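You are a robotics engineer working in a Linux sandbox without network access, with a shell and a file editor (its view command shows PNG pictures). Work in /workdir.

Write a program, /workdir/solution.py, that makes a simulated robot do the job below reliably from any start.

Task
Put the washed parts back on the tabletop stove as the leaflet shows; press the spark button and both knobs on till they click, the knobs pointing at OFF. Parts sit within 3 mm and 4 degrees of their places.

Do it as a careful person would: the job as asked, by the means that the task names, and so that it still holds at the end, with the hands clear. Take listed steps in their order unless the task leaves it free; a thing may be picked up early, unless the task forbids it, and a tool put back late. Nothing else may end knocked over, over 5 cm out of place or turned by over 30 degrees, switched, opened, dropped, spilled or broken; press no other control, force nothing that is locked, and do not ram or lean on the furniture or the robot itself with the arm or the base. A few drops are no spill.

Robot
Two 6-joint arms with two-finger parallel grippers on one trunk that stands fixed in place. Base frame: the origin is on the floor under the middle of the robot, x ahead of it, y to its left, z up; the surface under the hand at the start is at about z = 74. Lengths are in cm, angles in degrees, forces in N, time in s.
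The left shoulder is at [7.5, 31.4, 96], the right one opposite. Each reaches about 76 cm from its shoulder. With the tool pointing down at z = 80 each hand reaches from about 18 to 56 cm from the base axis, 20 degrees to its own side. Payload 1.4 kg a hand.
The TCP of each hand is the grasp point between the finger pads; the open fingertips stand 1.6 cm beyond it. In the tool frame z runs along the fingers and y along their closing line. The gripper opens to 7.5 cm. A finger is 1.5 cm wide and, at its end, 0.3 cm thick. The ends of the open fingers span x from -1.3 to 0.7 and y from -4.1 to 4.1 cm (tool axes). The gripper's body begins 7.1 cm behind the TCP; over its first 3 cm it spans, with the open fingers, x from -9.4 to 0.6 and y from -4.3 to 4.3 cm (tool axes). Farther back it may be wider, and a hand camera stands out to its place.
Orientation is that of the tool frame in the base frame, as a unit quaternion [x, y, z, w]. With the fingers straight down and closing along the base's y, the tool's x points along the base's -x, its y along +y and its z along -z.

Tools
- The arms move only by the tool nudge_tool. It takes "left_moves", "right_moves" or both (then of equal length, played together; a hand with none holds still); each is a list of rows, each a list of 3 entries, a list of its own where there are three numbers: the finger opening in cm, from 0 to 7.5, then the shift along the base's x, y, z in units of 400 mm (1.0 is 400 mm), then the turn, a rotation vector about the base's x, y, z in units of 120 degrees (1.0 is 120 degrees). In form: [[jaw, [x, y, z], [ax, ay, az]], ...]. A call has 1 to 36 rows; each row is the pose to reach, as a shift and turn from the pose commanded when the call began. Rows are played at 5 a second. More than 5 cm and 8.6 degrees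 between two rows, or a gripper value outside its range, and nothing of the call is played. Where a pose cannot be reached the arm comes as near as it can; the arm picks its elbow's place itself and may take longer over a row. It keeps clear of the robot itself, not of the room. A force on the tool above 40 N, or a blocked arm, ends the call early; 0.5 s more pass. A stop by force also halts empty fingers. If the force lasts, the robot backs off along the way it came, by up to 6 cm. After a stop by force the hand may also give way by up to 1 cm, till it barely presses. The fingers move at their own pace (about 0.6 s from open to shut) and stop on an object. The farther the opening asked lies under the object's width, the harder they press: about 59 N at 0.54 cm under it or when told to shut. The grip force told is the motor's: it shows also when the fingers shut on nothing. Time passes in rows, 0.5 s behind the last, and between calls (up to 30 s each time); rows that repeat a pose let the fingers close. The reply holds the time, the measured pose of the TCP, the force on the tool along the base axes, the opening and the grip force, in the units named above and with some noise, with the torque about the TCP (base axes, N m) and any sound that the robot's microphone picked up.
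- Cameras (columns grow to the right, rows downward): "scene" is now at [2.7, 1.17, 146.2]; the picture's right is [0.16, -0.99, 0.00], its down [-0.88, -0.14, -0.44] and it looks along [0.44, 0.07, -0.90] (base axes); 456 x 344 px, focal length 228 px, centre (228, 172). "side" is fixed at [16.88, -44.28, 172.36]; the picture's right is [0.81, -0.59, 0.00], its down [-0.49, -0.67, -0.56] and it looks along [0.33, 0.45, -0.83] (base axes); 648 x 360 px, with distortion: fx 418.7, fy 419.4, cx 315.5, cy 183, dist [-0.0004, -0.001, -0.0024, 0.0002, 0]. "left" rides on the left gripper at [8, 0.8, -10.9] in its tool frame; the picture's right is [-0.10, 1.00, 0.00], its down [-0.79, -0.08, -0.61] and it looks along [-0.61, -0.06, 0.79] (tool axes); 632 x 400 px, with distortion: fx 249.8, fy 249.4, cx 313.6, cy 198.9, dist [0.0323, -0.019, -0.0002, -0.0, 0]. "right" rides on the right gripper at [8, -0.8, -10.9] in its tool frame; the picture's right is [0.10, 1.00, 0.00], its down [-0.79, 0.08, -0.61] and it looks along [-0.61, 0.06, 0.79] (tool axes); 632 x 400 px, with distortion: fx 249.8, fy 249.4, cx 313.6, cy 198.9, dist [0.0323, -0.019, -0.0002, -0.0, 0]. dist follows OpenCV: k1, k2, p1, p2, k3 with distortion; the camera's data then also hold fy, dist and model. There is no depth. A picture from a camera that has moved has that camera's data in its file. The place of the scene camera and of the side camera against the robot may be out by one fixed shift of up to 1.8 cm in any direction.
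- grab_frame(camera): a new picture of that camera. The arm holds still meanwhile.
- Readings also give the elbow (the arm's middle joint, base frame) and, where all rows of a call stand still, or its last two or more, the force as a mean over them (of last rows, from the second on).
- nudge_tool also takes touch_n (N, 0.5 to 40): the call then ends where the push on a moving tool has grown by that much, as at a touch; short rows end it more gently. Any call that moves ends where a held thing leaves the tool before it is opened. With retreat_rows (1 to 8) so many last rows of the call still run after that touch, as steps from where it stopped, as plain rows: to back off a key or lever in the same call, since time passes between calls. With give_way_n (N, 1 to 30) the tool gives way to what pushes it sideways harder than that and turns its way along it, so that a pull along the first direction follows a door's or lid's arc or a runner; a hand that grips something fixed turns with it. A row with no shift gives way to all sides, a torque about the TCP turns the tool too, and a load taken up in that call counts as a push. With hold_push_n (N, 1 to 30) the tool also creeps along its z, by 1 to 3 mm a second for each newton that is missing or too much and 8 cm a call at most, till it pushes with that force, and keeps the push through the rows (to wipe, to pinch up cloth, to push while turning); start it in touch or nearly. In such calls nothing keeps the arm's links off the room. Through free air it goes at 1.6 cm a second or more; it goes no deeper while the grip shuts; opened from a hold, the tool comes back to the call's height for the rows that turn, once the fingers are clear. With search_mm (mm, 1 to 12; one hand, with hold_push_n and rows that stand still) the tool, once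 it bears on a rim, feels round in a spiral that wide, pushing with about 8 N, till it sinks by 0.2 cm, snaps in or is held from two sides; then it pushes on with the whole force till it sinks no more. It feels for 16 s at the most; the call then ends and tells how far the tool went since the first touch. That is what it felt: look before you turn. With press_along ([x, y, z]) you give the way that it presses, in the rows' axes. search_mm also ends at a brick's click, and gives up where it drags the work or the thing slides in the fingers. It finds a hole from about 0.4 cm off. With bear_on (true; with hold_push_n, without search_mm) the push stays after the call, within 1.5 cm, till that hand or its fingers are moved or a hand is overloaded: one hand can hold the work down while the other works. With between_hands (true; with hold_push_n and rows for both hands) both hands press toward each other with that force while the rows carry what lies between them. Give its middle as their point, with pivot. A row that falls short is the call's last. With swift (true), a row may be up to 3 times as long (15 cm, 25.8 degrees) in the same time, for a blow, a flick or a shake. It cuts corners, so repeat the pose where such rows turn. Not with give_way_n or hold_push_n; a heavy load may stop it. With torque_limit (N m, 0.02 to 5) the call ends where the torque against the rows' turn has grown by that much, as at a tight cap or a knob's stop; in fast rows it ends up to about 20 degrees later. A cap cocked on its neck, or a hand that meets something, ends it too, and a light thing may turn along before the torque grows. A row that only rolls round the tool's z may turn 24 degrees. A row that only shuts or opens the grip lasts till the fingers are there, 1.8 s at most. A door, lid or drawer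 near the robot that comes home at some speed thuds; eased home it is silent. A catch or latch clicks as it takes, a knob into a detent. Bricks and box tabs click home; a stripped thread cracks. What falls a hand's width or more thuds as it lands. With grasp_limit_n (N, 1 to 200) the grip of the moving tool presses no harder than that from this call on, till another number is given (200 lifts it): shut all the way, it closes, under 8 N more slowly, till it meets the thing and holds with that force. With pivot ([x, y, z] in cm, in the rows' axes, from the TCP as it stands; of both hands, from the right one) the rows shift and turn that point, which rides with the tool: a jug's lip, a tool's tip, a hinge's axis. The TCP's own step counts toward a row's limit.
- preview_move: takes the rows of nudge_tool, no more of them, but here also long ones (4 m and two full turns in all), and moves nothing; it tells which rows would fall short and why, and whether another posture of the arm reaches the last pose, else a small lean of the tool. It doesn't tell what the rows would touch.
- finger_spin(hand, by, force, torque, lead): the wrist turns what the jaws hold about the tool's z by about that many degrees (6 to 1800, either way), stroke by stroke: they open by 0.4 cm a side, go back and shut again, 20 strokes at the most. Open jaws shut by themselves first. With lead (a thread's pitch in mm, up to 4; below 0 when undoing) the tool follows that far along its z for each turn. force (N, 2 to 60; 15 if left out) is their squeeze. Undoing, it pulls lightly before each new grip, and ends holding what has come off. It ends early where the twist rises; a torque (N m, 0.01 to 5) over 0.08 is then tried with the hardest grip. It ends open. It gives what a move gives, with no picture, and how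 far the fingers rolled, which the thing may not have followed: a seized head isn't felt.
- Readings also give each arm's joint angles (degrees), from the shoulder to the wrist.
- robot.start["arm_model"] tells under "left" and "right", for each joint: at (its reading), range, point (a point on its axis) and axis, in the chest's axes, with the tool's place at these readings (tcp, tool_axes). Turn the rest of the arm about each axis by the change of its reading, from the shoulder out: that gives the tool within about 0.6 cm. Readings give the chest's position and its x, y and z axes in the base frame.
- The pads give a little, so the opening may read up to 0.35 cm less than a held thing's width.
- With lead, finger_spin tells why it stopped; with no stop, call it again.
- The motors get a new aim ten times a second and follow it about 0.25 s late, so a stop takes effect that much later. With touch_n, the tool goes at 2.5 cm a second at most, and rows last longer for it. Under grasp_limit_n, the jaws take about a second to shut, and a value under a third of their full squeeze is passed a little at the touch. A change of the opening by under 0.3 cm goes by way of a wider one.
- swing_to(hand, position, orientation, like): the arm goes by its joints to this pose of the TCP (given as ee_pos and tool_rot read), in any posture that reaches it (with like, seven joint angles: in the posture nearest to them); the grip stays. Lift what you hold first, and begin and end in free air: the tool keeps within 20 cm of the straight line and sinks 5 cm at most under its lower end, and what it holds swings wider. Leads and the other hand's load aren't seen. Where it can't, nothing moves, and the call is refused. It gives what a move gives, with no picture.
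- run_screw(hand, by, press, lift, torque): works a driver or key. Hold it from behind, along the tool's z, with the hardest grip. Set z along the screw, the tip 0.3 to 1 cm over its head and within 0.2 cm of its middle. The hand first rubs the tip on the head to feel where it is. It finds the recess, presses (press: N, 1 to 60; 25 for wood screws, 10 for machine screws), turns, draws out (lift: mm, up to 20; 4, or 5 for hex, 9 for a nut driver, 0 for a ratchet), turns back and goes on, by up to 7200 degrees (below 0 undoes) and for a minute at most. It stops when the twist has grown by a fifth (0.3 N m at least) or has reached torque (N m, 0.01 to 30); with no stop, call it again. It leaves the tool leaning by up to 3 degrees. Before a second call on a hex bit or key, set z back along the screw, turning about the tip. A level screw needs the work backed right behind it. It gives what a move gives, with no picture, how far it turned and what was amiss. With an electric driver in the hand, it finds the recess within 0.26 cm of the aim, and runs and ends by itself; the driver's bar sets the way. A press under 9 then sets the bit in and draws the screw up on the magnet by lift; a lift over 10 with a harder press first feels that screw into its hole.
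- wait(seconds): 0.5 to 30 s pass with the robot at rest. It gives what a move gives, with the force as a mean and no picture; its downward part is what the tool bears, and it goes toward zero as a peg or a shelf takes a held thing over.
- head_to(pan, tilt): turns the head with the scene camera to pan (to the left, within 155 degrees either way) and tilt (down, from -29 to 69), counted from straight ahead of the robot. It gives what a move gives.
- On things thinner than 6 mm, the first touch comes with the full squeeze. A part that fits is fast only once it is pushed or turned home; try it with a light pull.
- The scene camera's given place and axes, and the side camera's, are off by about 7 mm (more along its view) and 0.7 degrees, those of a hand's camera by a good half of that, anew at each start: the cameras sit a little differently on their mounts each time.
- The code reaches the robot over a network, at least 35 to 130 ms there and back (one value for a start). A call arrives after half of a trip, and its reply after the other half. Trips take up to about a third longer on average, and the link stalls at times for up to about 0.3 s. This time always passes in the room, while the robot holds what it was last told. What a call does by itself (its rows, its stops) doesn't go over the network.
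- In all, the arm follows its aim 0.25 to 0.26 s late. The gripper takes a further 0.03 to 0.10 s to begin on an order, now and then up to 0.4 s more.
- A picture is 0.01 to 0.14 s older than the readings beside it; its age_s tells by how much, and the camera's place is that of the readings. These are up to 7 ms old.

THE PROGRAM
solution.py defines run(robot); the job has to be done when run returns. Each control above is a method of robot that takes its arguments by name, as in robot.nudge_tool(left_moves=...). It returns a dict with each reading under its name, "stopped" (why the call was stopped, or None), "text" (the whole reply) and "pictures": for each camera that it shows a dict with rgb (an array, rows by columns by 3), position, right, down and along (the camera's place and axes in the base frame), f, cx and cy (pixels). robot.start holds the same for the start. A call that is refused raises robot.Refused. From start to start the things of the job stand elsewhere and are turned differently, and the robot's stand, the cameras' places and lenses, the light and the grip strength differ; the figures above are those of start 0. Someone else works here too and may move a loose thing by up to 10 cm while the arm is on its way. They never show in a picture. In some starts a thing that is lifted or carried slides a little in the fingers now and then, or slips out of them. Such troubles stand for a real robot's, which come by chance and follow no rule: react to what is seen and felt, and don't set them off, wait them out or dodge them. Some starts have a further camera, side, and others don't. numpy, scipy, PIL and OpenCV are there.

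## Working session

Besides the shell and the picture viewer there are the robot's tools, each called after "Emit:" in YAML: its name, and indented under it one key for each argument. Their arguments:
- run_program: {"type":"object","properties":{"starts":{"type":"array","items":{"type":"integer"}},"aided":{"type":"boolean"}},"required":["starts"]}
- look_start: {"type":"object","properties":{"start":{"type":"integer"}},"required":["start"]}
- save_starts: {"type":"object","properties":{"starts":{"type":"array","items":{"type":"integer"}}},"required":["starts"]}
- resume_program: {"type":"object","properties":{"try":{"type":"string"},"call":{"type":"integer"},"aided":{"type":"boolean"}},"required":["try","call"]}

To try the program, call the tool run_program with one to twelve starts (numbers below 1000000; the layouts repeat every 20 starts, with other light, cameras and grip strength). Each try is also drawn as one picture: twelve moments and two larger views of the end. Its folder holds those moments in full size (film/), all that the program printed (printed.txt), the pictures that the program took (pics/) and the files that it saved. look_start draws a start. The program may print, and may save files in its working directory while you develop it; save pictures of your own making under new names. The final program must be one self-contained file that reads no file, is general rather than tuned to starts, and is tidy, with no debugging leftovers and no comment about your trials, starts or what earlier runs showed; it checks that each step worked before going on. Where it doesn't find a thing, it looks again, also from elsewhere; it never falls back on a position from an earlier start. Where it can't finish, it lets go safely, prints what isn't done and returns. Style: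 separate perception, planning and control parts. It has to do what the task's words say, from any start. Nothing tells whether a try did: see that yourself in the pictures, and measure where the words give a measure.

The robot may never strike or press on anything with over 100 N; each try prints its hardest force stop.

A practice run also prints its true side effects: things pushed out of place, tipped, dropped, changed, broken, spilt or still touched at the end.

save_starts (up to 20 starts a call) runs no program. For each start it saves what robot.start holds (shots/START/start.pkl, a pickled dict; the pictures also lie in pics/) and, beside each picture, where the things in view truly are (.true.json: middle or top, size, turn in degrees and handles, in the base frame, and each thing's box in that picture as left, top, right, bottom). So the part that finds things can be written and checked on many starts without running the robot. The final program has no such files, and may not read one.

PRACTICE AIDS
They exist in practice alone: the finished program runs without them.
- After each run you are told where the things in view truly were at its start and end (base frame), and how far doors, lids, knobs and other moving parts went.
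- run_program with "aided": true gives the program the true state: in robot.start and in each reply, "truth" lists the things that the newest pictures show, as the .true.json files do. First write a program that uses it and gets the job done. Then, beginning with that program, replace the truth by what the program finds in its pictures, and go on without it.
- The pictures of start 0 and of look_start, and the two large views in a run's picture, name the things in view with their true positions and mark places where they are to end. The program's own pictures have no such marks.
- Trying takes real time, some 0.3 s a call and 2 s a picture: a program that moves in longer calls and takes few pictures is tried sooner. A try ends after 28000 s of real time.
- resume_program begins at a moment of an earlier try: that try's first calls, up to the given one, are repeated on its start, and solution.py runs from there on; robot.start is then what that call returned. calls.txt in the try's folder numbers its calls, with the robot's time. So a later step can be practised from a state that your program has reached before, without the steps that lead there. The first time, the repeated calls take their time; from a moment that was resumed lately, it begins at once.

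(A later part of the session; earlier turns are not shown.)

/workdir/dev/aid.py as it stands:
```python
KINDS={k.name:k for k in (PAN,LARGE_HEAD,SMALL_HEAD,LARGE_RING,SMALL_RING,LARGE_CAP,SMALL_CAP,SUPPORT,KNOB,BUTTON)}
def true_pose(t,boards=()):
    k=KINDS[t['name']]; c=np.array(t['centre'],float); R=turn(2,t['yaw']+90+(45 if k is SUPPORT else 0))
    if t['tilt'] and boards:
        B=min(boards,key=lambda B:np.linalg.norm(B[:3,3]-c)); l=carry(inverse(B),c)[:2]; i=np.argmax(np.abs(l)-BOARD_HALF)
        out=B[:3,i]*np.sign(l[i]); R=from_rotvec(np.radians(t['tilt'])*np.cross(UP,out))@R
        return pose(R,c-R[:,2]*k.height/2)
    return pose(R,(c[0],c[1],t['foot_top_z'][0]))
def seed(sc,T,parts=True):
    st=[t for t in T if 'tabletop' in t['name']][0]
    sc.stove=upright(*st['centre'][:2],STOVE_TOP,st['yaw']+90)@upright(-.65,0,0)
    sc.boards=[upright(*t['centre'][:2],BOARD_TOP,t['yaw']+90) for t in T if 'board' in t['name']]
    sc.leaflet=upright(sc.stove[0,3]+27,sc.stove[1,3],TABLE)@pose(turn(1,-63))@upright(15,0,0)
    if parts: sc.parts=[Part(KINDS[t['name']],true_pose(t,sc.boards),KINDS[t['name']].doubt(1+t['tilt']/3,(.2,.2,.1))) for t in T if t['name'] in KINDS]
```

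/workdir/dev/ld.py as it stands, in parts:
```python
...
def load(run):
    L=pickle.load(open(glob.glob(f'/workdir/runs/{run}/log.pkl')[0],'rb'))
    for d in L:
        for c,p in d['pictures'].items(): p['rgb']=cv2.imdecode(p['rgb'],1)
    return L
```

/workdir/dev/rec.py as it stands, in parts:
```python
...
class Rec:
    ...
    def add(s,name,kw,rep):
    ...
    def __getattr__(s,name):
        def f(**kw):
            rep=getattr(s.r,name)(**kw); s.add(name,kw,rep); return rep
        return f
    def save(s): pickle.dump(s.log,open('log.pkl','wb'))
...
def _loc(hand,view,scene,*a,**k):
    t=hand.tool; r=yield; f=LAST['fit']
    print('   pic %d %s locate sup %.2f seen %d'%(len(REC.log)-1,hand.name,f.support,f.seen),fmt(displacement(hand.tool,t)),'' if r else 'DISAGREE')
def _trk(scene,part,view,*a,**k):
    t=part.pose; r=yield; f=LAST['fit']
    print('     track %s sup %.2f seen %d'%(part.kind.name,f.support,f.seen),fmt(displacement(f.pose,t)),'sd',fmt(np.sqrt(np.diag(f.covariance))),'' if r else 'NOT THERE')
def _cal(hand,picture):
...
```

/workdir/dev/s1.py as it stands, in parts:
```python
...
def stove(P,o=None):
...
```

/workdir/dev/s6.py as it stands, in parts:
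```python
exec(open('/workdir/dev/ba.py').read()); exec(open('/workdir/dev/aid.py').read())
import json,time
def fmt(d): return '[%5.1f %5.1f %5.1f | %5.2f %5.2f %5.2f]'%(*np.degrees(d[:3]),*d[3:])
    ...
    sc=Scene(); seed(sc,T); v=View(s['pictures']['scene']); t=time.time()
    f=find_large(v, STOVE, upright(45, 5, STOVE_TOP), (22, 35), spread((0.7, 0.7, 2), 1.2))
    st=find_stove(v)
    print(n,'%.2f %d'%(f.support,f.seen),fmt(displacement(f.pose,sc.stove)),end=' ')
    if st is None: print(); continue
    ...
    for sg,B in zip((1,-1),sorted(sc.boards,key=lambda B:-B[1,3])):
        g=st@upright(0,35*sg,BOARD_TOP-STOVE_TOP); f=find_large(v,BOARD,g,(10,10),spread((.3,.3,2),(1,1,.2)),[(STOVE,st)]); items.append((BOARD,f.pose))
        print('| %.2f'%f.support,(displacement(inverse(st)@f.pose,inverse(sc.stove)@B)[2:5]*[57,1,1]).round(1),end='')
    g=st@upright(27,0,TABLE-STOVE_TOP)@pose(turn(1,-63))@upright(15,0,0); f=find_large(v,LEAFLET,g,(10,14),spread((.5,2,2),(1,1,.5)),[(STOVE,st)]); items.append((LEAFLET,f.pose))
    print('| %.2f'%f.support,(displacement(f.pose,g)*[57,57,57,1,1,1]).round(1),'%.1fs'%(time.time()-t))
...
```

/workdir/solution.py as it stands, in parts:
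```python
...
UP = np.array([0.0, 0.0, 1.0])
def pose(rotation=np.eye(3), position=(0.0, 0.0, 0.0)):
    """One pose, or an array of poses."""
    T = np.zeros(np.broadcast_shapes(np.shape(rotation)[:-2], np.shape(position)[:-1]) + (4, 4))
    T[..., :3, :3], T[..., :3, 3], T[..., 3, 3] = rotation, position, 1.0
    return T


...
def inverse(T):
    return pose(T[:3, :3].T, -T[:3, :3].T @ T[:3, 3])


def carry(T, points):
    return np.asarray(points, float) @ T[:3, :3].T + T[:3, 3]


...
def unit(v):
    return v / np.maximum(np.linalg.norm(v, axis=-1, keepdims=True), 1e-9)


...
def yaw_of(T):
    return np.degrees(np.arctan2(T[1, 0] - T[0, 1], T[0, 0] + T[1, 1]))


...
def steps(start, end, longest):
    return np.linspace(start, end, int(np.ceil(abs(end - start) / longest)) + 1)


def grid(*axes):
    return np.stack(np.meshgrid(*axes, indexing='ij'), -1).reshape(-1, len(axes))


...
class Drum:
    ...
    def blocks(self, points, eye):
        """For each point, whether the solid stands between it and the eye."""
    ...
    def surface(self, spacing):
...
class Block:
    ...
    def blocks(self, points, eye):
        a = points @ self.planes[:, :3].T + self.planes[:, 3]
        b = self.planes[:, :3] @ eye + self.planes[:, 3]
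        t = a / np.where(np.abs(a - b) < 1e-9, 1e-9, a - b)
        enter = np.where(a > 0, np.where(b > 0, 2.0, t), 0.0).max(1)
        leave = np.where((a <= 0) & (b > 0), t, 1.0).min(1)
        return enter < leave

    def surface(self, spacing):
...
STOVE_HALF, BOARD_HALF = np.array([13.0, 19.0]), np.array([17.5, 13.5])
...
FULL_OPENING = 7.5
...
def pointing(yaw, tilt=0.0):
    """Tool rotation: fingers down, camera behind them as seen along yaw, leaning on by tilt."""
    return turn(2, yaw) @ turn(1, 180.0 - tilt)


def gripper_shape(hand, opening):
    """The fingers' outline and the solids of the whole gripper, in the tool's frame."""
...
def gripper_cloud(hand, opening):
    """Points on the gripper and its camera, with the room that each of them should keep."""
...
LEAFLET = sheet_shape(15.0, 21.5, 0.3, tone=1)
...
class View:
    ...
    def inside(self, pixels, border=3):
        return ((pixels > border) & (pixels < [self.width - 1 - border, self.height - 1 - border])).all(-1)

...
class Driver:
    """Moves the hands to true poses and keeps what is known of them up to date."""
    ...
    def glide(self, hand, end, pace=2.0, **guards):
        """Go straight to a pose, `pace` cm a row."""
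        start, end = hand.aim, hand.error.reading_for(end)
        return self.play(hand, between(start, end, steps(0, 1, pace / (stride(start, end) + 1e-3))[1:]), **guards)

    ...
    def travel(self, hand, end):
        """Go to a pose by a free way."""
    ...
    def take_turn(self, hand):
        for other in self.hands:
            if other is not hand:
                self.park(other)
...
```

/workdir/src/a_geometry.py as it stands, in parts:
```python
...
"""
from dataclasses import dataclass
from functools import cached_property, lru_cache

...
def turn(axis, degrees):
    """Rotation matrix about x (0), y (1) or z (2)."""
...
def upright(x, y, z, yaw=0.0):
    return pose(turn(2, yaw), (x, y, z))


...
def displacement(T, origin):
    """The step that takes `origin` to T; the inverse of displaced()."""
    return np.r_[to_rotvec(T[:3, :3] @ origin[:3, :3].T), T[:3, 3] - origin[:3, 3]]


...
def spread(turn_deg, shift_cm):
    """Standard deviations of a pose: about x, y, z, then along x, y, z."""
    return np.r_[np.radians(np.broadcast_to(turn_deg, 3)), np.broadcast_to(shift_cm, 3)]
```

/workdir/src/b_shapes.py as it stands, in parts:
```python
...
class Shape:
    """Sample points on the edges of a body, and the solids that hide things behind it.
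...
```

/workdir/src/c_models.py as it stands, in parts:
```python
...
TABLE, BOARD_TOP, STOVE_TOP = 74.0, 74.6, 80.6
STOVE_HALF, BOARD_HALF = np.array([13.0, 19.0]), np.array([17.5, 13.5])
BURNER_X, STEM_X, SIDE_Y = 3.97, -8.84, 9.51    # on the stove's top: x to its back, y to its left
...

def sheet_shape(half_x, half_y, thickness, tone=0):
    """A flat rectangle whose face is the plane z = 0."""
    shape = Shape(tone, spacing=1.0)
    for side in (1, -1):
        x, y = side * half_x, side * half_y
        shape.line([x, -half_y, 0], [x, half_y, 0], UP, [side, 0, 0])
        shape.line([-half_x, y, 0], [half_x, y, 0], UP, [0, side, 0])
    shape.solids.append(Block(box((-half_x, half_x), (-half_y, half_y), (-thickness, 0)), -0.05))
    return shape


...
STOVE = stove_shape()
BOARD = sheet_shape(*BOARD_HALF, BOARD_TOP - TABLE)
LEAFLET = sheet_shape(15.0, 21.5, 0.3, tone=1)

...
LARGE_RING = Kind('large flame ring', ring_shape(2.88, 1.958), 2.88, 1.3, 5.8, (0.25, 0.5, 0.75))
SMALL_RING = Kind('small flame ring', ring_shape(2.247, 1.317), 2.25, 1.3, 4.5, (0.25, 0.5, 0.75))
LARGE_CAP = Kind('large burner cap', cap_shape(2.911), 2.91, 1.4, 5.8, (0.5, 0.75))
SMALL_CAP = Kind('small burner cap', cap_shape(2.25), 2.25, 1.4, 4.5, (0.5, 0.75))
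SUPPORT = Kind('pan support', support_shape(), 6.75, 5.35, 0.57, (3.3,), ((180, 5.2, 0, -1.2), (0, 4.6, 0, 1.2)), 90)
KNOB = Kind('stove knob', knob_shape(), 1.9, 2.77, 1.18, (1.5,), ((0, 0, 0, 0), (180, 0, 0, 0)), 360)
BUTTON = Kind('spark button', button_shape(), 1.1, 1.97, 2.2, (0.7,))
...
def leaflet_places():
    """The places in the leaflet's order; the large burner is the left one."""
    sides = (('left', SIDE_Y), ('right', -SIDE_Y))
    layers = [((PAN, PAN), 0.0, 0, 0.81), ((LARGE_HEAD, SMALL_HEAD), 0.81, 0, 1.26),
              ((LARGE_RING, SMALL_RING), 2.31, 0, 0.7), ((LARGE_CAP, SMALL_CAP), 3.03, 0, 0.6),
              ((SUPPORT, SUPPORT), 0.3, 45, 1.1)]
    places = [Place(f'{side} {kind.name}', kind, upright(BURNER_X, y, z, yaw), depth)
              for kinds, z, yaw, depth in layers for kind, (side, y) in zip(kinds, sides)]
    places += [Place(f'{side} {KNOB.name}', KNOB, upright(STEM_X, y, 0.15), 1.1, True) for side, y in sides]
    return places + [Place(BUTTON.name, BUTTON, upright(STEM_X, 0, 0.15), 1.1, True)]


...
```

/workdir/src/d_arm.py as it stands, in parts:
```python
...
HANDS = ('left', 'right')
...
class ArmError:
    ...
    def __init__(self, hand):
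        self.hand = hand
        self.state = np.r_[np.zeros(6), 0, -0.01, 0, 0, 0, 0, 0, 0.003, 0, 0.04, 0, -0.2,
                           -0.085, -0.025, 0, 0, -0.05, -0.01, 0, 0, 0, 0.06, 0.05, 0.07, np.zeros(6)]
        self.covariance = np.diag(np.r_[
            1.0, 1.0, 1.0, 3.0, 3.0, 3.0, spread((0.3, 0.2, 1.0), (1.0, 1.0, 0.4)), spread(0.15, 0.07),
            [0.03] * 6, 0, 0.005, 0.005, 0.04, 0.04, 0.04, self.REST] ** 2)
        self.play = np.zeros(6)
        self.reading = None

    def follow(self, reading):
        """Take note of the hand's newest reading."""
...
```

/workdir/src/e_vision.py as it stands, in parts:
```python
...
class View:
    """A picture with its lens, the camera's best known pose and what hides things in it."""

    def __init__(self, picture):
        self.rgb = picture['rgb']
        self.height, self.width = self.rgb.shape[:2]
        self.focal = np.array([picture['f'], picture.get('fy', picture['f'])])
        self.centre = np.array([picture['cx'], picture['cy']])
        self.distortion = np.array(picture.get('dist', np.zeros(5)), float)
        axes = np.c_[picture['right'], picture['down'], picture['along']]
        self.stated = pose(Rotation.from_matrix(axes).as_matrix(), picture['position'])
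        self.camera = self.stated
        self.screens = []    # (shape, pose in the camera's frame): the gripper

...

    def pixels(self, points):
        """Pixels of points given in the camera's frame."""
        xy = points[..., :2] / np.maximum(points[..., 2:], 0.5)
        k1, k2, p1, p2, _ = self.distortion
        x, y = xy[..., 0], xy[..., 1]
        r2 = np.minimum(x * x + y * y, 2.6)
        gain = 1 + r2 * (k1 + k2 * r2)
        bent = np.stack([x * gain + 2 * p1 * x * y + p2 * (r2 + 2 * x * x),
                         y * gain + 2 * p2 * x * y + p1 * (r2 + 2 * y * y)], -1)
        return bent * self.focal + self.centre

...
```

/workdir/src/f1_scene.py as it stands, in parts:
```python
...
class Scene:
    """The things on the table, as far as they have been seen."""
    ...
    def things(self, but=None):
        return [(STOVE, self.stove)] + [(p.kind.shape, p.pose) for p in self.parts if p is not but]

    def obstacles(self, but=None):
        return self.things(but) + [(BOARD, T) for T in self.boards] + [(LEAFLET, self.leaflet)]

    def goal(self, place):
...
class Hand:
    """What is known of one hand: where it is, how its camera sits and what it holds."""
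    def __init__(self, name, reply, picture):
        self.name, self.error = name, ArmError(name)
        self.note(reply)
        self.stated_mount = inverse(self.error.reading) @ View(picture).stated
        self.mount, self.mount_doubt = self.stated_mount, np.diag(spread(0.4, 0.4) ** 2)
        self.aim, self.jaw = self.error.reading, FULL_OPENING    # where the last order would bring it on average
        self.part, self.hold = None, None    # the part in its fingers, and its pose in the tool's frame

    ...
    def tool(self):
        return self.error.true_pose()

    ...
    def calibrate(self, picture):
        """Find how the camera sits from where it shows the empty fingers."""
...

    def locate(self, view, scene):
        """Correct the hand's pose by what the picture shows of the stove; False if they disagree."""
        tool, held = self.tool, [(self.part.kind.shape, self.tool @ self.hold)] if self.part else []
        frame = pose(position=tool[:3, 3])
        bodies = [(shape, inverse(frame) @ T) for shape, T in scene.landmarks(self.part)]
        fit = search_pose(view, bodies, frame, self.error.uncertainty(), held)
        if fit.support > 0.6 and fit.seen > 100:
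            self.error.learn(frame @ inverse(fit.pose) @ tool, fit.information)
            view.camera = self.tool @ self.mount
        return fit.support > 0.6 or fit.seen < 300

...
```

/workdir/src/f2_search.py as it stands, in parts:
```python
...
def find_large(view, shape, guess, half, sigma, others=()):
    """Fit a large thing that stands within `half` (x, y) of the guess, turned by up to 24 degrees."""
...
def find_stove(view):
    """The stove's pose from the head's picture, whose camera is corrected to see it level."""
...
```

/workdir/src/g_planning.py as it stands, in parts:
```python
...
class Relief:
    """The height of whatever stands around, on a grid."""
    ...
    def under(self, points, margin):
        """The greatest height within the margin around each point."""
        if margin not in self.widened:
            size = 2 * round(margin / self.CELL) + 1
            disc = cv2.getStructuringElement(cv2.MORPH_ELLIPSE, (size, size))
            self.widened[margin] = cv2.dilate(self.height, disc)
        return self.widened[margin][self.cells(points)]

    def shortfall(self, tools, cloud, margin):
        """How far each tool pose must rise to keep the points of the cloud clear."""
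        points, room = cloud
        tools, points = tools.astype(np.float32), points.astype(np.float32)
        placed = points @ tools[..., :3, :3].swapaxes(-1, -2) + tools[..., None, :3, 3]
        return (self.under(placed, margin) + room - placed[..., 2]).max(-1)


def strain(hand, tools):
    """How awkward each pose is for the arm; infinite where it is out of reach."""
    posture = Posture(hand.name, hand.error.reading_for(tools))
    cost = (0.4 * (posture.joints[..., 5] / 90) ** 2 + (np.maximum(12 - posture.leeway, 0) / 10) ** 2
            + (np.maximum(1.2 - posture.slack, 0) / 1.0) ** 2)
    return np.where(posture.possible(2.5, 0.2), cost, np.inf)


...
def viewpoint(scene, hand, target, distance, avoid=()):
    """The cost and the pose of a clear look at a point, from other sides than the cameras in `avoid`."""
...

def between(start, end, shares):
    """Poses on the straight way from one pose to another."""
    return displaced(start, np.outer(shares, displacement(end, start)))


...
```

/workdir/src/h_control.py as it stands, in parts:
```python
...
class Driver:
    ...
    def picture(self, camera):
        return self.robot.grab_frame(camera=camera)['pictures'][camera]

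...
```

View /workdir/v/a.png

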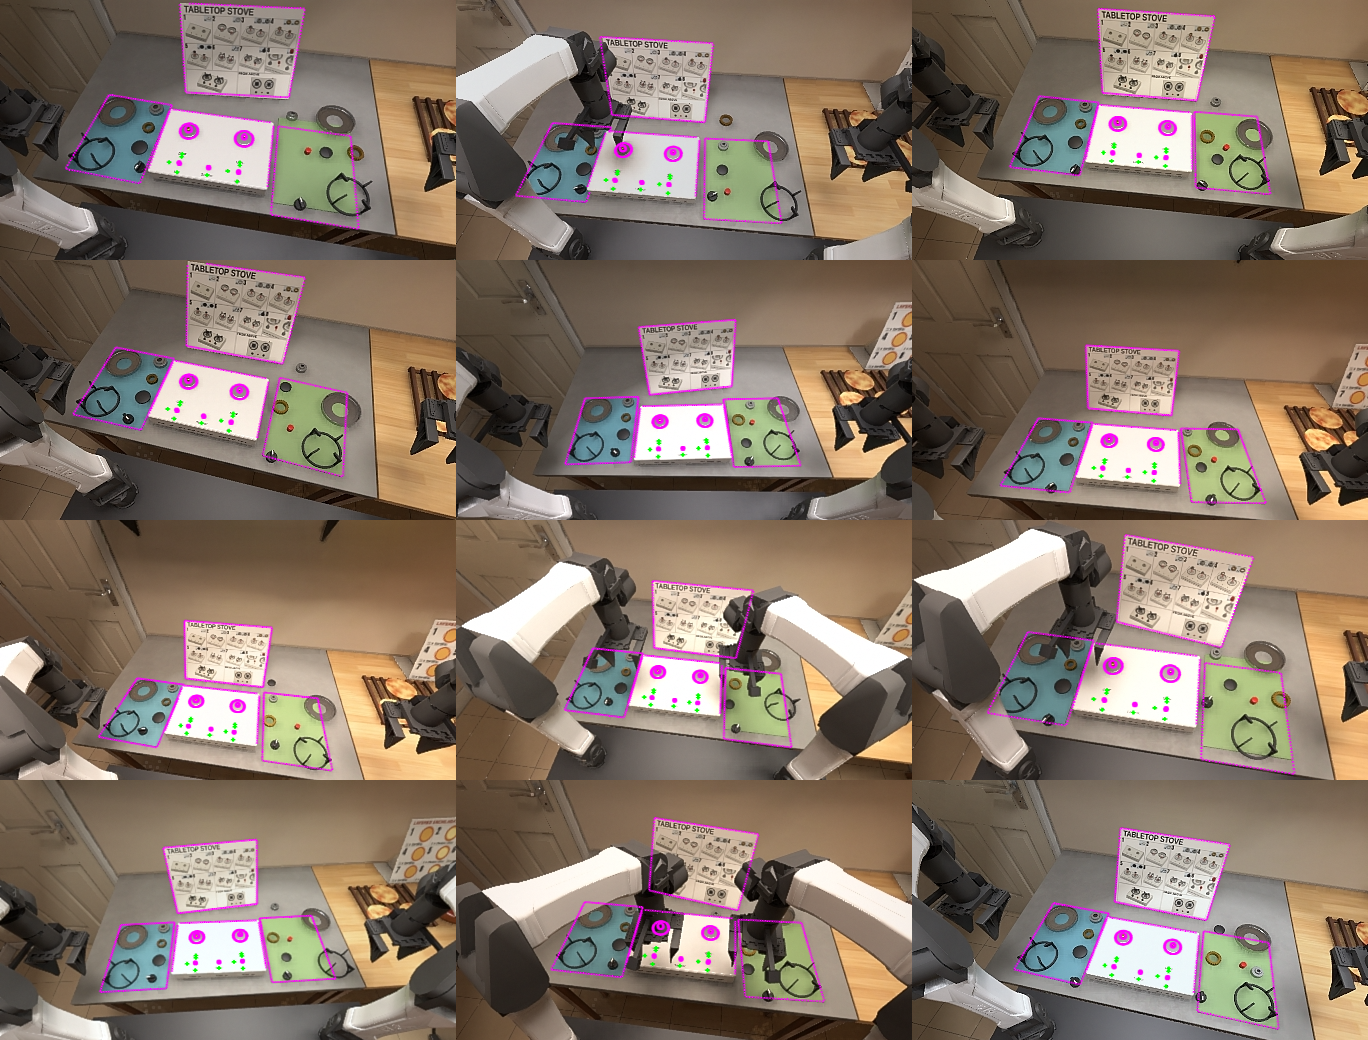

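```bash
cd /workdir && python - <<'E'
def sub(f,a,b,n=1):
    s=open(f).read(); assert a in s,(f,a); open(f,'w').write(s.replace(a,b,n))
sub('src/a_geometry.py','from dataclasses import dataclass\n','from dataclasses import dataclass\n')
sub('src/e_vision.py','''    def __init__(self, picture):
        self.rgb = picture['rgb']
''','''    def __init__(self, picture):
        self.picture, self.rgb = picture, picture['rgb']
''')
sub('src/e_vision.py','''    def pixels(self, points):''','''    def greenness(self):
        """The same view in grey, light where green outweighs red."""
        red, green, _ = cv2.split(cv2.GaussianBlur(self.rgb.astype(np.float32), (0, 0), 0.6))
        grey = np.clip(120 + 500 * (green - red) / (green + red + 40), 90, 160).astype(np.uint8)
        view = View({**self.picture, 'rgb': np.dstack([grey] * 3)})
        view.camera, view.screens = self.camera, self.screens
        return view

    def pixels(self, points):''')
sub('src/c_models.py','BOARD = sheet_shape(*BOARD_HALF, BOARD_TOP - TABLE)','BOARD = sheet_shape(*BOARD_HALF, BOARD_TOP - TABLE)')
sub('src/c_models.py','def sheet_shape(half_x, half_y, thickness, tone=0):','def sheet_shape(half_x, half_y, thickness):')
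sub('src/c_models.py','Shape(tone, spacing=1.0)','Shape(tone=1, spacing=1.0)')
sub('src/c_models.py','sheet_shape(15.0, 21.5, 0.3, tone=1)','sheet_shape(15.0, 21.5, 0.3)')
sub('src/c_models.py','1.18, (1.5,)','1.18, (1.65,)')
sub('src/c_models.py','(LARGE_RING, SMALL_RING), 2.31','(LARGE_RING, SMALL_RING), 2.34')
sub('src/c_models.py','(LARGE_CAP, SMALL_CAP), 3.03','(LARGE_CAP, SMALL_CAP), 3.08')
sub('src/c_models.py','upright(STEM_X, y, 0.15), 1.1','upright(STEM_X, y, 0.03), 1.2')
sub('src/c_models.py','upright(STEM_X, 0, 0.15), 1.1','upright(STEM_X, 0, 0.03), 1.2')
sub('dev/s6.py','find_large(v,BOARD','find_large(v.greenness(),BOARD')
sub('dev/s6.py','turn(1,-63)','turn(1,-59.5)')
sub('dev/aid.py','turn(1,-63)','turn(1,-59.5)')
sub('dev/s6.py',"    f=find_large(v, STOVE, upright(45, 5, STOVE_TOP), (22, 35), spread((0.7, 0.7, 2), 1.2))\n","")
sub('dev/s6.py',"print(n,'%.2f %d'%(f.support,f.seen),fmt(displacement(f.pose,sc.stove)),end=' ')","print(n,end=' ')")
E
python dev/s6.py; python dev/plan0.py 10 16 1 6 9 3 2 | cut -c1-700
```

```text
0 | 0.85 [ 0.  -0.4 -0.2]| 0.78 [ 0.2 -0.2 -0. ]| 0.88 [ 0.2  1.2  6.1  3.  -2.8 -0.1] 2.8s
1 | 0.52 [ 0.7 -0.3 -0.1]| 0.86 [-0.2 -0.1 -0. ]| 0.90 [-0.3  2.1 -1.3 -0.4  0.4  0.2] 2.2s
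2 | 0.83 [-0.1 -0.3 -0. ]| 0.84 [ 0.1 -0.2  0.1]| 0.96 [-0.2  2.3 -0.  -1.7 -1.1 -0.1] 2.6s
3 | 0.83 [ 0.1 -0.1  0.3]| 0.85 [ 0.2 -0.3 -0.1]| 0.96 [-0.7  2.  -0.3  0.5 -1.9  0.2] 3.1s
4 | 0.86 [ 0.6 -0.4 -0.2]| 0.83 [ 0.2 -0.1  0.1]| 0.98 [ 0.1  2.6  5.7  0.5 -4.  -0. ] 3.1s
5 | 0.83 [-0.6  0.1 -0.1]| 0.82 [-0.6 -0.6 -0.2]| 0.98 [-0.4  2.3 -0.9  1.   4.6 -0. ] 3.0s
6 | 0.83 [0.3 0.  0.1]| 0.80 [-0.1 -0.2 -0.1]| 0.97 [-0.2  2.4 -0.3 -4.1  0.1 -0.2] 2.2s
7 | 0.79 [ 0.3 -0.3 -0. ]| 0.70 [ 0.  -0.3 -0.1]| 0.83 [-0.1  1.1 -1.7 -4.9 -5.5  0.4] 2.3s
8 | 0.66 [ 0.  -0.2 -0.1]| 0.79 [ 0.1 -0.2 -0. ]| 0.97 [-0.5  3.3 -9.  -0.5 -7.8 -0. ] 2.1s
9 | 0.84 [-0.1 -0.2 -0.2]| 0.85 [-0.3 -0.2 -0.1]| 0.98 [ 0.3  2.3  6.5  0.3  1.2 -0. ] 2.0s
10 | 0.68 [-0.4 -0.2  0. ]| 0.72 [ 0.5 -0.2 -0.1]| 0.81 [ -0.7   3.1 -10.7   0.2  -1.4   0.1] 2.2s
11 | 0.82 [ 0.8 -0.5 -0.2]| 0.82 [ 0.2 -0.2  0.1]| 0.98 [-0.3  3.  -2.6 -0.5 -1.5 -0. ] 2.4s
12 | 0.64 [-0.1 -0.4  0.3]| 0.81 [ 0.1 -0.4 -0.1]| 0.98 [-0.5  1.9 -2.7 -4.6 -4.1  0.2] 2.2s
13 | 0.78 [ 0.1 -0.1 -0. ]| 0.57 [-0.   1.1  0. ]| 0.74 [ 0.2  0.9  2.7 -2.7  5.4  0.3] 2.7s
14 | 0.67 [ 0.4 -0.3 -0.1]| 0.74 [ 0.3 -0.2  0.1]| 0.88 [-0.4  2.3 -2.2 -2.4  0.1  0. ] 2.0s
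15 | 0.67 [ 0.5 -0.3  0. ]| 0.83 [ 0.3 -0.   0.1]| 0.81 [-0.2  1.4  3.8 -2.1 -2.1 -0.1] 1.9s
16 | 0.85 [-0.1 -0.1  0. ]| 0.87 [-0.1 -0.3 -0.1]| 0.97 [-0.3  1.6  0.8  0.   2.1 -0. ] 2.5s
17 | 0.72 [ 0.2 -0.5  0.1]| 0.83 [ 0.4 -0.1  0.1]| 0.95 [-0.2  2.6  3.3 -2.5 -0.9  0. ] 2.8s
18 | 0.67 [-0.2 -0.2 -0.3]| 0.81 [-0.3 -0.4 -0.2]| 0.81 [-0.2  1.8 -1.9 -0.4  0.5  0.4] 2.6s
19 | 0.61 [-0.  -0.1 -0.1]| 0.77 [-0.5 -0.4  0. ]| 0.79 [-0.2  2.9  0.1 -0.4 -1.7  0.1] 1.8s
layout 10 13
  Ldrip pan: l0/0.7 | Rdrip pan: r42/5.7 | Llarge head: l30/2.7 | Rsmall head: NONE | Llarge flame: r10/4.5>(43,3,81) l10/0.6 | Rsmall flame: l30/2.6 | Llarge cap: l15/0.9 | Rsmall cap: r25/2.0 | Lpan support: l5/0.2 | Rpan support: r15/0.9 | Lstove knob: l0/0.0 | Rstove knob: r5/0.2 | spark button: r15/0.7 6.5s
layout 16 13
  Ldrip pan: l5/0.5 | Rdrip pan: r5/0.6 | Llarge head: l25/2.0 | Rsmall head: r30/2.6 | Llarge flame: r50/8.2>(43,-6,81) l15/0.7 | Rsmall flame: l30/2.6 | Llarge cap: l15/0.7 | Rsmall cap: r25/2.0 | Lpan support: l5/0.2 | Rpan support: r15/0.9 | Lstove knob: l0/0.0 | Rstove knob: r20/1.8 | spark button: r15/0.7 4.3s
layout 1 13
  Ldrip pan: l0/0.1 | Rdrip pan: r6/0.3 | Llarge head: l10/0.3 | Rsmall head: r20/1.2 | Llarge flame: r40/5.5>(33,23,81) l0/0.0 | Rsmall flame: l5/0.1 | Llarge cap: l0/0.1 | Rsmall cap: l15/0.8 | Lpan support: l0/0.1 | Rpan support: r13/0.7 | Lstove knob: l0/0.4 | Rstove knob: l0/0.1 | spark button: l5/0.3 5.5s
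layout 6 13
  Ldrip pan: l0/0.2 | Rdrip pan: r5/0.4 | Llarge head: l15/0.8 | Rsmall head: r20/1.4 | Llarge flame: r10/4.0>(38,8,81) l5/0.1 | Rsmall flame: l15/0.6 | Llarge cap: l5/0.1 | Rsmall cap: r45/5.9 | Lpan support: l0/0.1 | Rpan support: r15/0.8 | Lstove knob: l0/0.5 | Rstove knob: r0/0.3 | spark button: r15/0.9 4.8s
layout 9 13
  Ldrip pan: l5/0.1 | Rdrip pan: r1/0.3 | Llarge head: l15/0.7 | Rsmall head: r40/4.6 | Llarge flame: r35/3.5 | Rsmall flame: l30/2.6 | Llarge cap: l10/0.4 | Rsmall cap: r10/0.4 | Lpan support: l0/0.1 | Rpan support: r3/0.1 | Lstove knob: l0/0.5 | Rstove knob: r0/0.1 | spark button: r0/0.0 3.8s
layout 3 13
  Ldrip pan: l0/0.4 | Rdrip pan: r5/0.8 | Llarge head: l20/1.2 | Rsmall head: r45/6.3 | Llarge flame: l25/2.3 | Rsmall flame: l10/0.3 | Llarge cap: l5/0.1 | Rsmall cap: r30/2.7 | Lpan support: l0/0.1 | Rpan support: r20/1.2 | Lstove knob: l5/4.4>(31,46,75) l0/0.4 | Rstove knob: l0/0.3 | spark button: l20/1.2 6.3s
layout 2 13
  Ldrip pan: l0/0.1 | Rdrip pan: r5/0.1 | Llarge head: l15/1.0 | Rsmall head: r40/4.6 | Llarge flame: r35/3.6 | Rsmall flame: l25/2.0 | Llarge cap: l5/0.4 | Rsmall cap: r10/0.6 | Lpan support: l0/0.1 | Rpan support: r5/0.2 | Lstove knob: l15/4.8>(32,27,75) l0/0.5 | Rstove knob: r0/0.1 | spark button: r5/0.1 5.3s
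```

```bash
cd /workdir && cat >> src/f2_search.py <<'E'


def find_boards(view, stove):
    """The draining boards on either side of the stove."""
    green, sigma = view.greenness(), spread((0.3, 0.3, 2), (1, 1, 0.2))
    fits = [find_large(green, BOARD, stove @ upright(0, side * 35, BOARD_TOP - STOVE_TOP), (10, 10), sigma,
                       [(STOVE, stove)]) for side in (1, -1)]
    return [upright(*fit.pose[:2, 3], BOARD_TOP, yaw_of(fit.pose)) for fit in fits if fit.support > 0.45]


def find_leaflet(view, stove):
    """The leaflet, which leans back on its stand behind the stove."""
    guess = stove @ upright(27, 0, TABLE - STOVE_TOP) @ pose(turn(1, -58)) @ upright(15, 0, 0)
    fit = find_large(view, LEAFLET, guess, (10, 14), spread((0.5, 2, 2), (1, 1, 0.5)), [(STOVE, stove)])
    return fit.pose if fit.support > 0.6 else None


class Coverage:
    """Tiles on the table and on the stove's top, and how much each of them needs a look."""

    TILE = STOVE_HALF / [2, 3]

    def __init__(self, stove):
        local = grid(np.arange(-3, 5) + 0.5, np.arange(-10, 10) + 0.5) * self.TILE
        on_stove = (np.abs(local) < STOVE_HALF).all(1)
        self.tiles = carry(stove, np.c_[local, np.where(on_stove, 0, (TABLE + BOARD_TOP) / 2 - STOVE_TOP)])
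        beside = (np.abs(local[:, 1]) > 10) & (np.abs(local[:, 1]) < 52) & (local[:, 0] < 27)
        self.need = np.where(beside & ~on_stove, 1.0, 0.2)
        self.cameras = []    # of the looks so far

    def expect(self, points, radius):
        """Something may have come to lie within the radius of one of these points."""
        distance = np.linalg.norm(self.tiles[:, None, :2] - np.reshape(points, (-1, 3))[:, :2], axis=2).min(1)
        self.need = np.maximum(self.need, 0.1 + 2 / (1 + (distance / radius) ** 4))
        self.cameras = []

    def note(self, camera, quality):
        self.need *= 1 - 0.85 * quality
        self.cameras.append(camera)
E
python - <<'E'
def sub(f,a,b,n=1):
    s=open(f).read(); assert a in s,(f,a); open(f,'w').write(s.replace(a,b,n))
sub('src/g_planning.py','''def between(start, end, shares):''','''def sight_quality(hand, relief, cameras, points):
    """From 0 to 1: how well the hand's camera at each pose shows each point of a level surface."""
    ray = points - cameras[:, None, :3, 3]
    distance = np.linalg.norm(ray, axis=-1)
    quality = np.minimum(34 / distance, 1) ** 2 * np.clip((-ray[..., 2] / distance - 0.45) / 0.3, 0, 1)
    back = (points + 0.8 * UP)[:, None] - (ray / distance[..., None])[:, :, None] * np.c_[[2.0, 4.5, 7.0, 12.0]]
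    return quality * hand.window(ray @ cameras[:, :3, :3]) * (relief.under(back, 0.4) < back[..., 2]).all(-1)


def survey_pose(scene, hand, coverage):
    """The pose from which the hand sees most of what needs a look, and the worth of that look."""
    relief, side = Relief(scene.fixtures()), 1 if hand.name == 'left' else -1
    spots = grid(steps(20, 60, 8), scene.stove[1, 3] + side * steps(0, 48, 8), [88.0, 95.0])
    rotations = np.array([pointing(yaw, tilt) for yaw in range(-90, 91, 30) for tilt in (-10, 10, 30)])
    tools = pose(rotations[:, None], spots).reshape(-1, 4, 4)
    tools = tools[strain(hand, tools) < 1]
    cameras = tools @ hand.mount
    worth = sight_quality(hand, relief, cameras, coverage.tiles) @ coverage.need
    for camera in coverage.cameras:
        worth *= 1 - 0.8 * np.exp(-np.linalg.norm(cameras[:, :3, 3] - camera[:3, 3], axis=1) / 8)
    worth /= 1 + 0.1 * np.linalg.norm(tools[:, :3, :3] - hand.tool[:3, :3], axis=(1, 2))
    relief, cloud = Relief(scene.obstacles()), gripper_cloud(hand.name, FULL_OPENING)
    for i in np.argsort(-worth):
        if relief.shortfall(tools[i], cloud, 1.6) < -2:
            return worth[i], tools[i]
    return 0.0, None


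def between(start, end, shares):''')
sub('src/f1_scene.py','''    def obstacles(self, but=None):
        return self.things(but) + [(BOARD, T) for T in self.boards] + [(LEAFLET, self.leaflet)]
''','''    def fixtures(self):
        return [(STOVE, self.stove), (LEAFLET, self.leaflet)] + [(BOARD, T) for T in self.boards]

    def obstacles(self, but=None):
        return self.fixtures() + self.things(but)[1:]
''')
sub('src/f1_scene.py','''        self.stated_mount = inverse(self.error.reading) @ View(picture).stated
''','''        self.lens = View(picture)
        self.stated_mount = inverse(self.error.reading) @ self.lens.stated
''')
sub('src/f1_scene.py','''    def locate(self, view, scene):''','''    def window(self, points):
        """Which points (camera frame) are well inside the picture and clear of the open gripper."""
        x, y, z = np.moveaxis(unit(points @ self.mount[:3, :3].T), -1, 0)
        beside_gripper = (x > -0.52 * z) | (np.abs(y) > 0.62)
        return beside_gripper & (points[..., 2] > 5) & self.lens.inside(self.lens.pixels(points), 20)

    def locate(self, view, scene):''')
sub('src/d_arm.py','spread((0.3, 0.2, 1.0), (1.0, 1.0, 0.4))','spread((0.3, 0.2, 1.2), (1.4, 1.4, 0.4))')
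sub('dev/rec.py','''            rep=getattr(s.r,name)(**kw); s.add(name,kw,rep); return rep''','''            t=time.time(); rep=getattr(s.r,name)(**kw); s.add(name,kw,rep); s.log[-1]['wall']=(t,time.time(),time.process_time()); return rep''')
sub('dev/rec.py','''    t=hand.tool; r=yield; f=LAST['fit']
''','''    t=hand.tool; r=yield; f=LAST['fit']
    REC.log[-1]['note']=dict(hand=hand.name,camera=view.camera,mount=hand.mount,width=hand.width,stove=scene.stove,boards=scene.boards,fits=[],things=[(p.kind.name,p.pose,bool(p.place)) for p in scene.parts])
''')
sub('dev/rec.py','''    t=part.pose; r=yield; f=LAST['fit']
''','''    t=part.pose; c=part.covariance; r=yield; f=LAST['fit']
    REC.log[-1].get('note',{}).get('fits',[]).append((part.kind.name,t,c,a,f.pose,f.support))
''')
E
cat > dev/x2.py <<'E'
def run(robot):
    global REC
    REC=robot=Rec(robot)
    try:
        sc=Scene(); d=Driver(robot,sc)
        for h in d.hands:
            h.calibrate(robot.start['pictures'][h.name])
            d.glide(h,pose(pointing(0),(25,48 if h.name=='left' else -48,99)),2.8)
        robot.head_to(pan=7,tilt=60); v=View(d.picture('scene'))
        sc.stove=find_stove(v); sc.boards=find_boards(v,sc.stove); sc.leaflet=find_leaflet(v,sc.stove); cov=Coverage(sc.stove)
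        print(sc.stove[:3,3],len(sc.boards))
        def look(h,T):
            d.travel(h,T); p=d.picture(h.name); h.calibrate(p)
            v=h.view(p); h.locate(v,sc); cov.note(v.camera,sight_quality(h,Relief(sc.fixtures()),v.camera[None],cov.tiles)[0]); return v.camera
        for h in d.hands:
            d.take_turn(h); sg=1 if h.name=='left' else -1; seen=[]
            for tgt,dist in (((-2,4*sg,0),30),((-6,0,0),20),((-4,9*sg,0),20)):
                seen.append(look(h,viewpoint(sc,h,carry(sc.stove,tgt),dist,seen)[1]))
            for i in range(4):
                w,T=survey_pose(sc,h,cov); print('worth',w,T[:3,3]); look(h,T)
    except Exception: traceback.print_exc(file=__import__('sys').stdout)
    finally: robot.save()
E
cat src/*.py dev/aid.py dev/rec.py dev/x2.py > solution.py; cat > dev/s7.py <<'E'
exec(open('/workdir/dev/ba.py').read()); exec(open('/workdir/dev/aid.py').read())
import json,time
n=int(sys.argv[1]); s=pickle.load(open(f'shots/{n}/start.pkl','rb')); T=json.load(open(f'shots/{n}/pics/000_scene.true.json'))['things']
sc=Scene(); seed(sc,T,False); hands=[Hand(h,s,s['pictures'][h]) for h in HANDS]; cov=Coverage(sc.stove)
for h in hands:
    for i in range(4):
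        t=time.time(); w,T=survey_pose(sc,h,cov); h.error.follow(T); C=T@h.mount; cov.note(C,sight_quality(h,Relief(sc.fixtures()),C[None],cov.tiles)[0]); print(h.name,'%.1f'%w,T[:3,3],T[:3,2],'%.1fs'%(time.time()-t))
print((cov.need.reshape(8,20)[::-1,::-1]*9.9).astype(int))
v=hands[0].view(s['pictures']['left']); im=v.rgb[...,::-1].copy(); P=grid(steps(-50,50,1),steps(-30,30,1),[30.]); u=v.pixels(P)
for a,b in zip(u,hands[0].window(P)):
    if b: cv2.circle(im,tuple(a.astype(int)),1,(255,0,255),-1)
cv2.imwrite('v/a.png',im)
E
python dev/s7.py 16
```

```text
left 15.0 [36. 48. 95.] [ 0.174  0.    -0.985] 1.0s
left 10.6 [52. 32. 95.] [ 0.15  -0.087 -0.985] 0.2s
left 6.0 [36.  8. 95.] [-0.15  -0.087 -0.985] 0.3s
left 5.3 [52. 48. 88.] [ 0.087 -0.15  -0.985] 0.2s
right 13.7 [ 44. -40.  95.] [ 0.     0.174 -0.985] 0.3s
right 8.6 [ 44. -16.  88.] [-0.    -0.174 -0.985] 0.2s
right 3.6 [ 52. -32.  88.] [ 0.     0.174 -0.985] 0.2s
right 2.5 [52. -8. 88.] [-0.     0.174 -0.985] 0.2s
[[1 1 1 1 1 1 1 1 1 1 1 0 1 1 0 1 1 1 1 1]
 [1 1 2 5 5 9 9 9 1 1 1 0 0 8 8 2 1 5 1 1]
 [1 1 0 0 3 3 3 9 1 1 1 0 1 1 1 0 0 3 1 1]
 [1 1 1 1 1 1 1 1 1 1 1 0 0 1 1 0 0 1 1 1]
 [1 1 9 1 1 1 1 0 0 1 1 0 0 1 0 0 0 1 1 1]
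 [0 0 2 0 0 0 0 0 0 0 1 0 0 0 0 0 0 1 1 1]
 [0 0 1 1 0 0 3 1 0 0 0 0 0 0 0 0 0 1 1 1]
 [1 1 1 1 0 0 1 3 0 0 0 0 0 1 1 1 0 1 1 1]]
```

View /workdir/v/a.png

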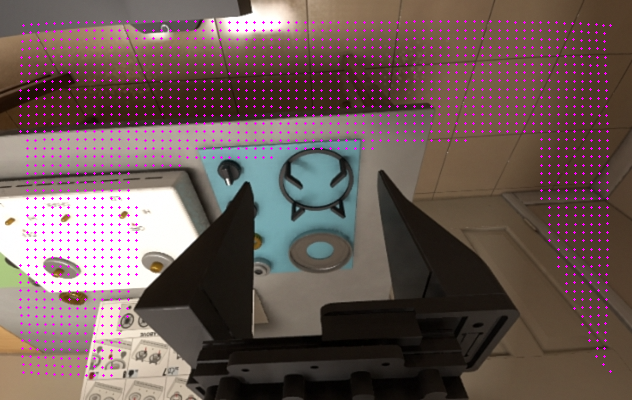

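```bash
cd /workdir && python - <<'E'
def sub(f,a,b,n=1):
    s=open(f).read(); assert a in s,(f,a); open(f,'w').write(s.replace(a,b,n))
sub('src/f1_scene.py','''        x, y, z = np.moveaxis(unit(points @ self.mount[:3, :3].T), -1, 0)
        beside_gripper = (x > -0.52 * z) | (np.abs(y) > 0.62)
        return beside_gripper & (points[..., 2] > 5) & self.lens.inside(self.lens.pixels(points), 20)
''','''        rays = grid(np.arange(-80, 81), np.arange(-80, 81), [50.0])
        free = self.lens.inside(self.lens.pixels(rays))
        free &= ~gripper_shape(self.name, FULL_OPENING).blocks(carry(self.mount, rays), self.mount[:3, 3])
        free = cv2.erode(free.reshape(161, 161).astype(np.uint8), np.ones((7, 7)))
        cells = np.clip(50 * points[..., :2] / np.maximum(points[..., 2:], 1e-3) + 80.5, 0, 160).astype(int)
        return free[cells[..., 0], cells[..., 1]]
''')
sub('src/g_planning.py','grid(steps(20, 60, 8),','grid(steps(22, 62, 8),')
sub('src/g_planning.py','for tilt in (-10, 10, 30)]','for tilt in (-15, 0, 15, 30)]')
E
python dev/s7.py 16; cat src/*.py dev/aid.py dev/rec.py dev/x2.py > solution.py
```

```text
left 19.5 [38. 32. 95.] [ 0.  0. -1.] 1.1s
left 11.6 [46. 48. 88.] [-0.     0.259 -0.966] 0.4s
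left 6.8 [54. 32. 88.] [ 0.  0. -1.] 0.4s
left 6.1 [30.  8. 95.] [-0.224 -0.129 -0.966] 0.4s
right 16.4 [ 46. -32.  95.] [ 0.  0. -1.] 0.3s
right 9.3 [ 54. -16.  88.] [ 0. -0. -1.] 0.3s
right 5.6 [ 54. -40.  88.] [-0.    -0.259 -0.966] 0.3s
right 2.0 [ 46. -24.  95.] [-0.    -0.259 -0.966] 0.3s
[[1 1 1 1 1 1 0 1 1 1 1 1 1 0 0 0 0 0 0 1]
 [1 1 3 3 2 1 1 1 1 1 1 1 0 0 0 1 0 1 0 1]
 [1 1 1 1 1 1 1 1 1 1 1 1 1 0 0 1 1 1 0 1]
 [1 1 1 0 0 0 0 1 1 1 1 1 1 1 0 0 0 1 0 0]
 [1 1 0 0 1 0 0 1 1 1 1 1 1 0 0 0 0 0 0 0]
 [1 1 0 0 1 0 0 1 1 0 1 1 0 0 0 0 0 0 0 0]
 [1 1 0 0 0 0 0 0 0 0 1 1 0 0 0 0 0 0 0 0]
 [1 0 0 0 0 0 0 1 0 0 0 0 2 0 1 0 0 1 0 0]]
```

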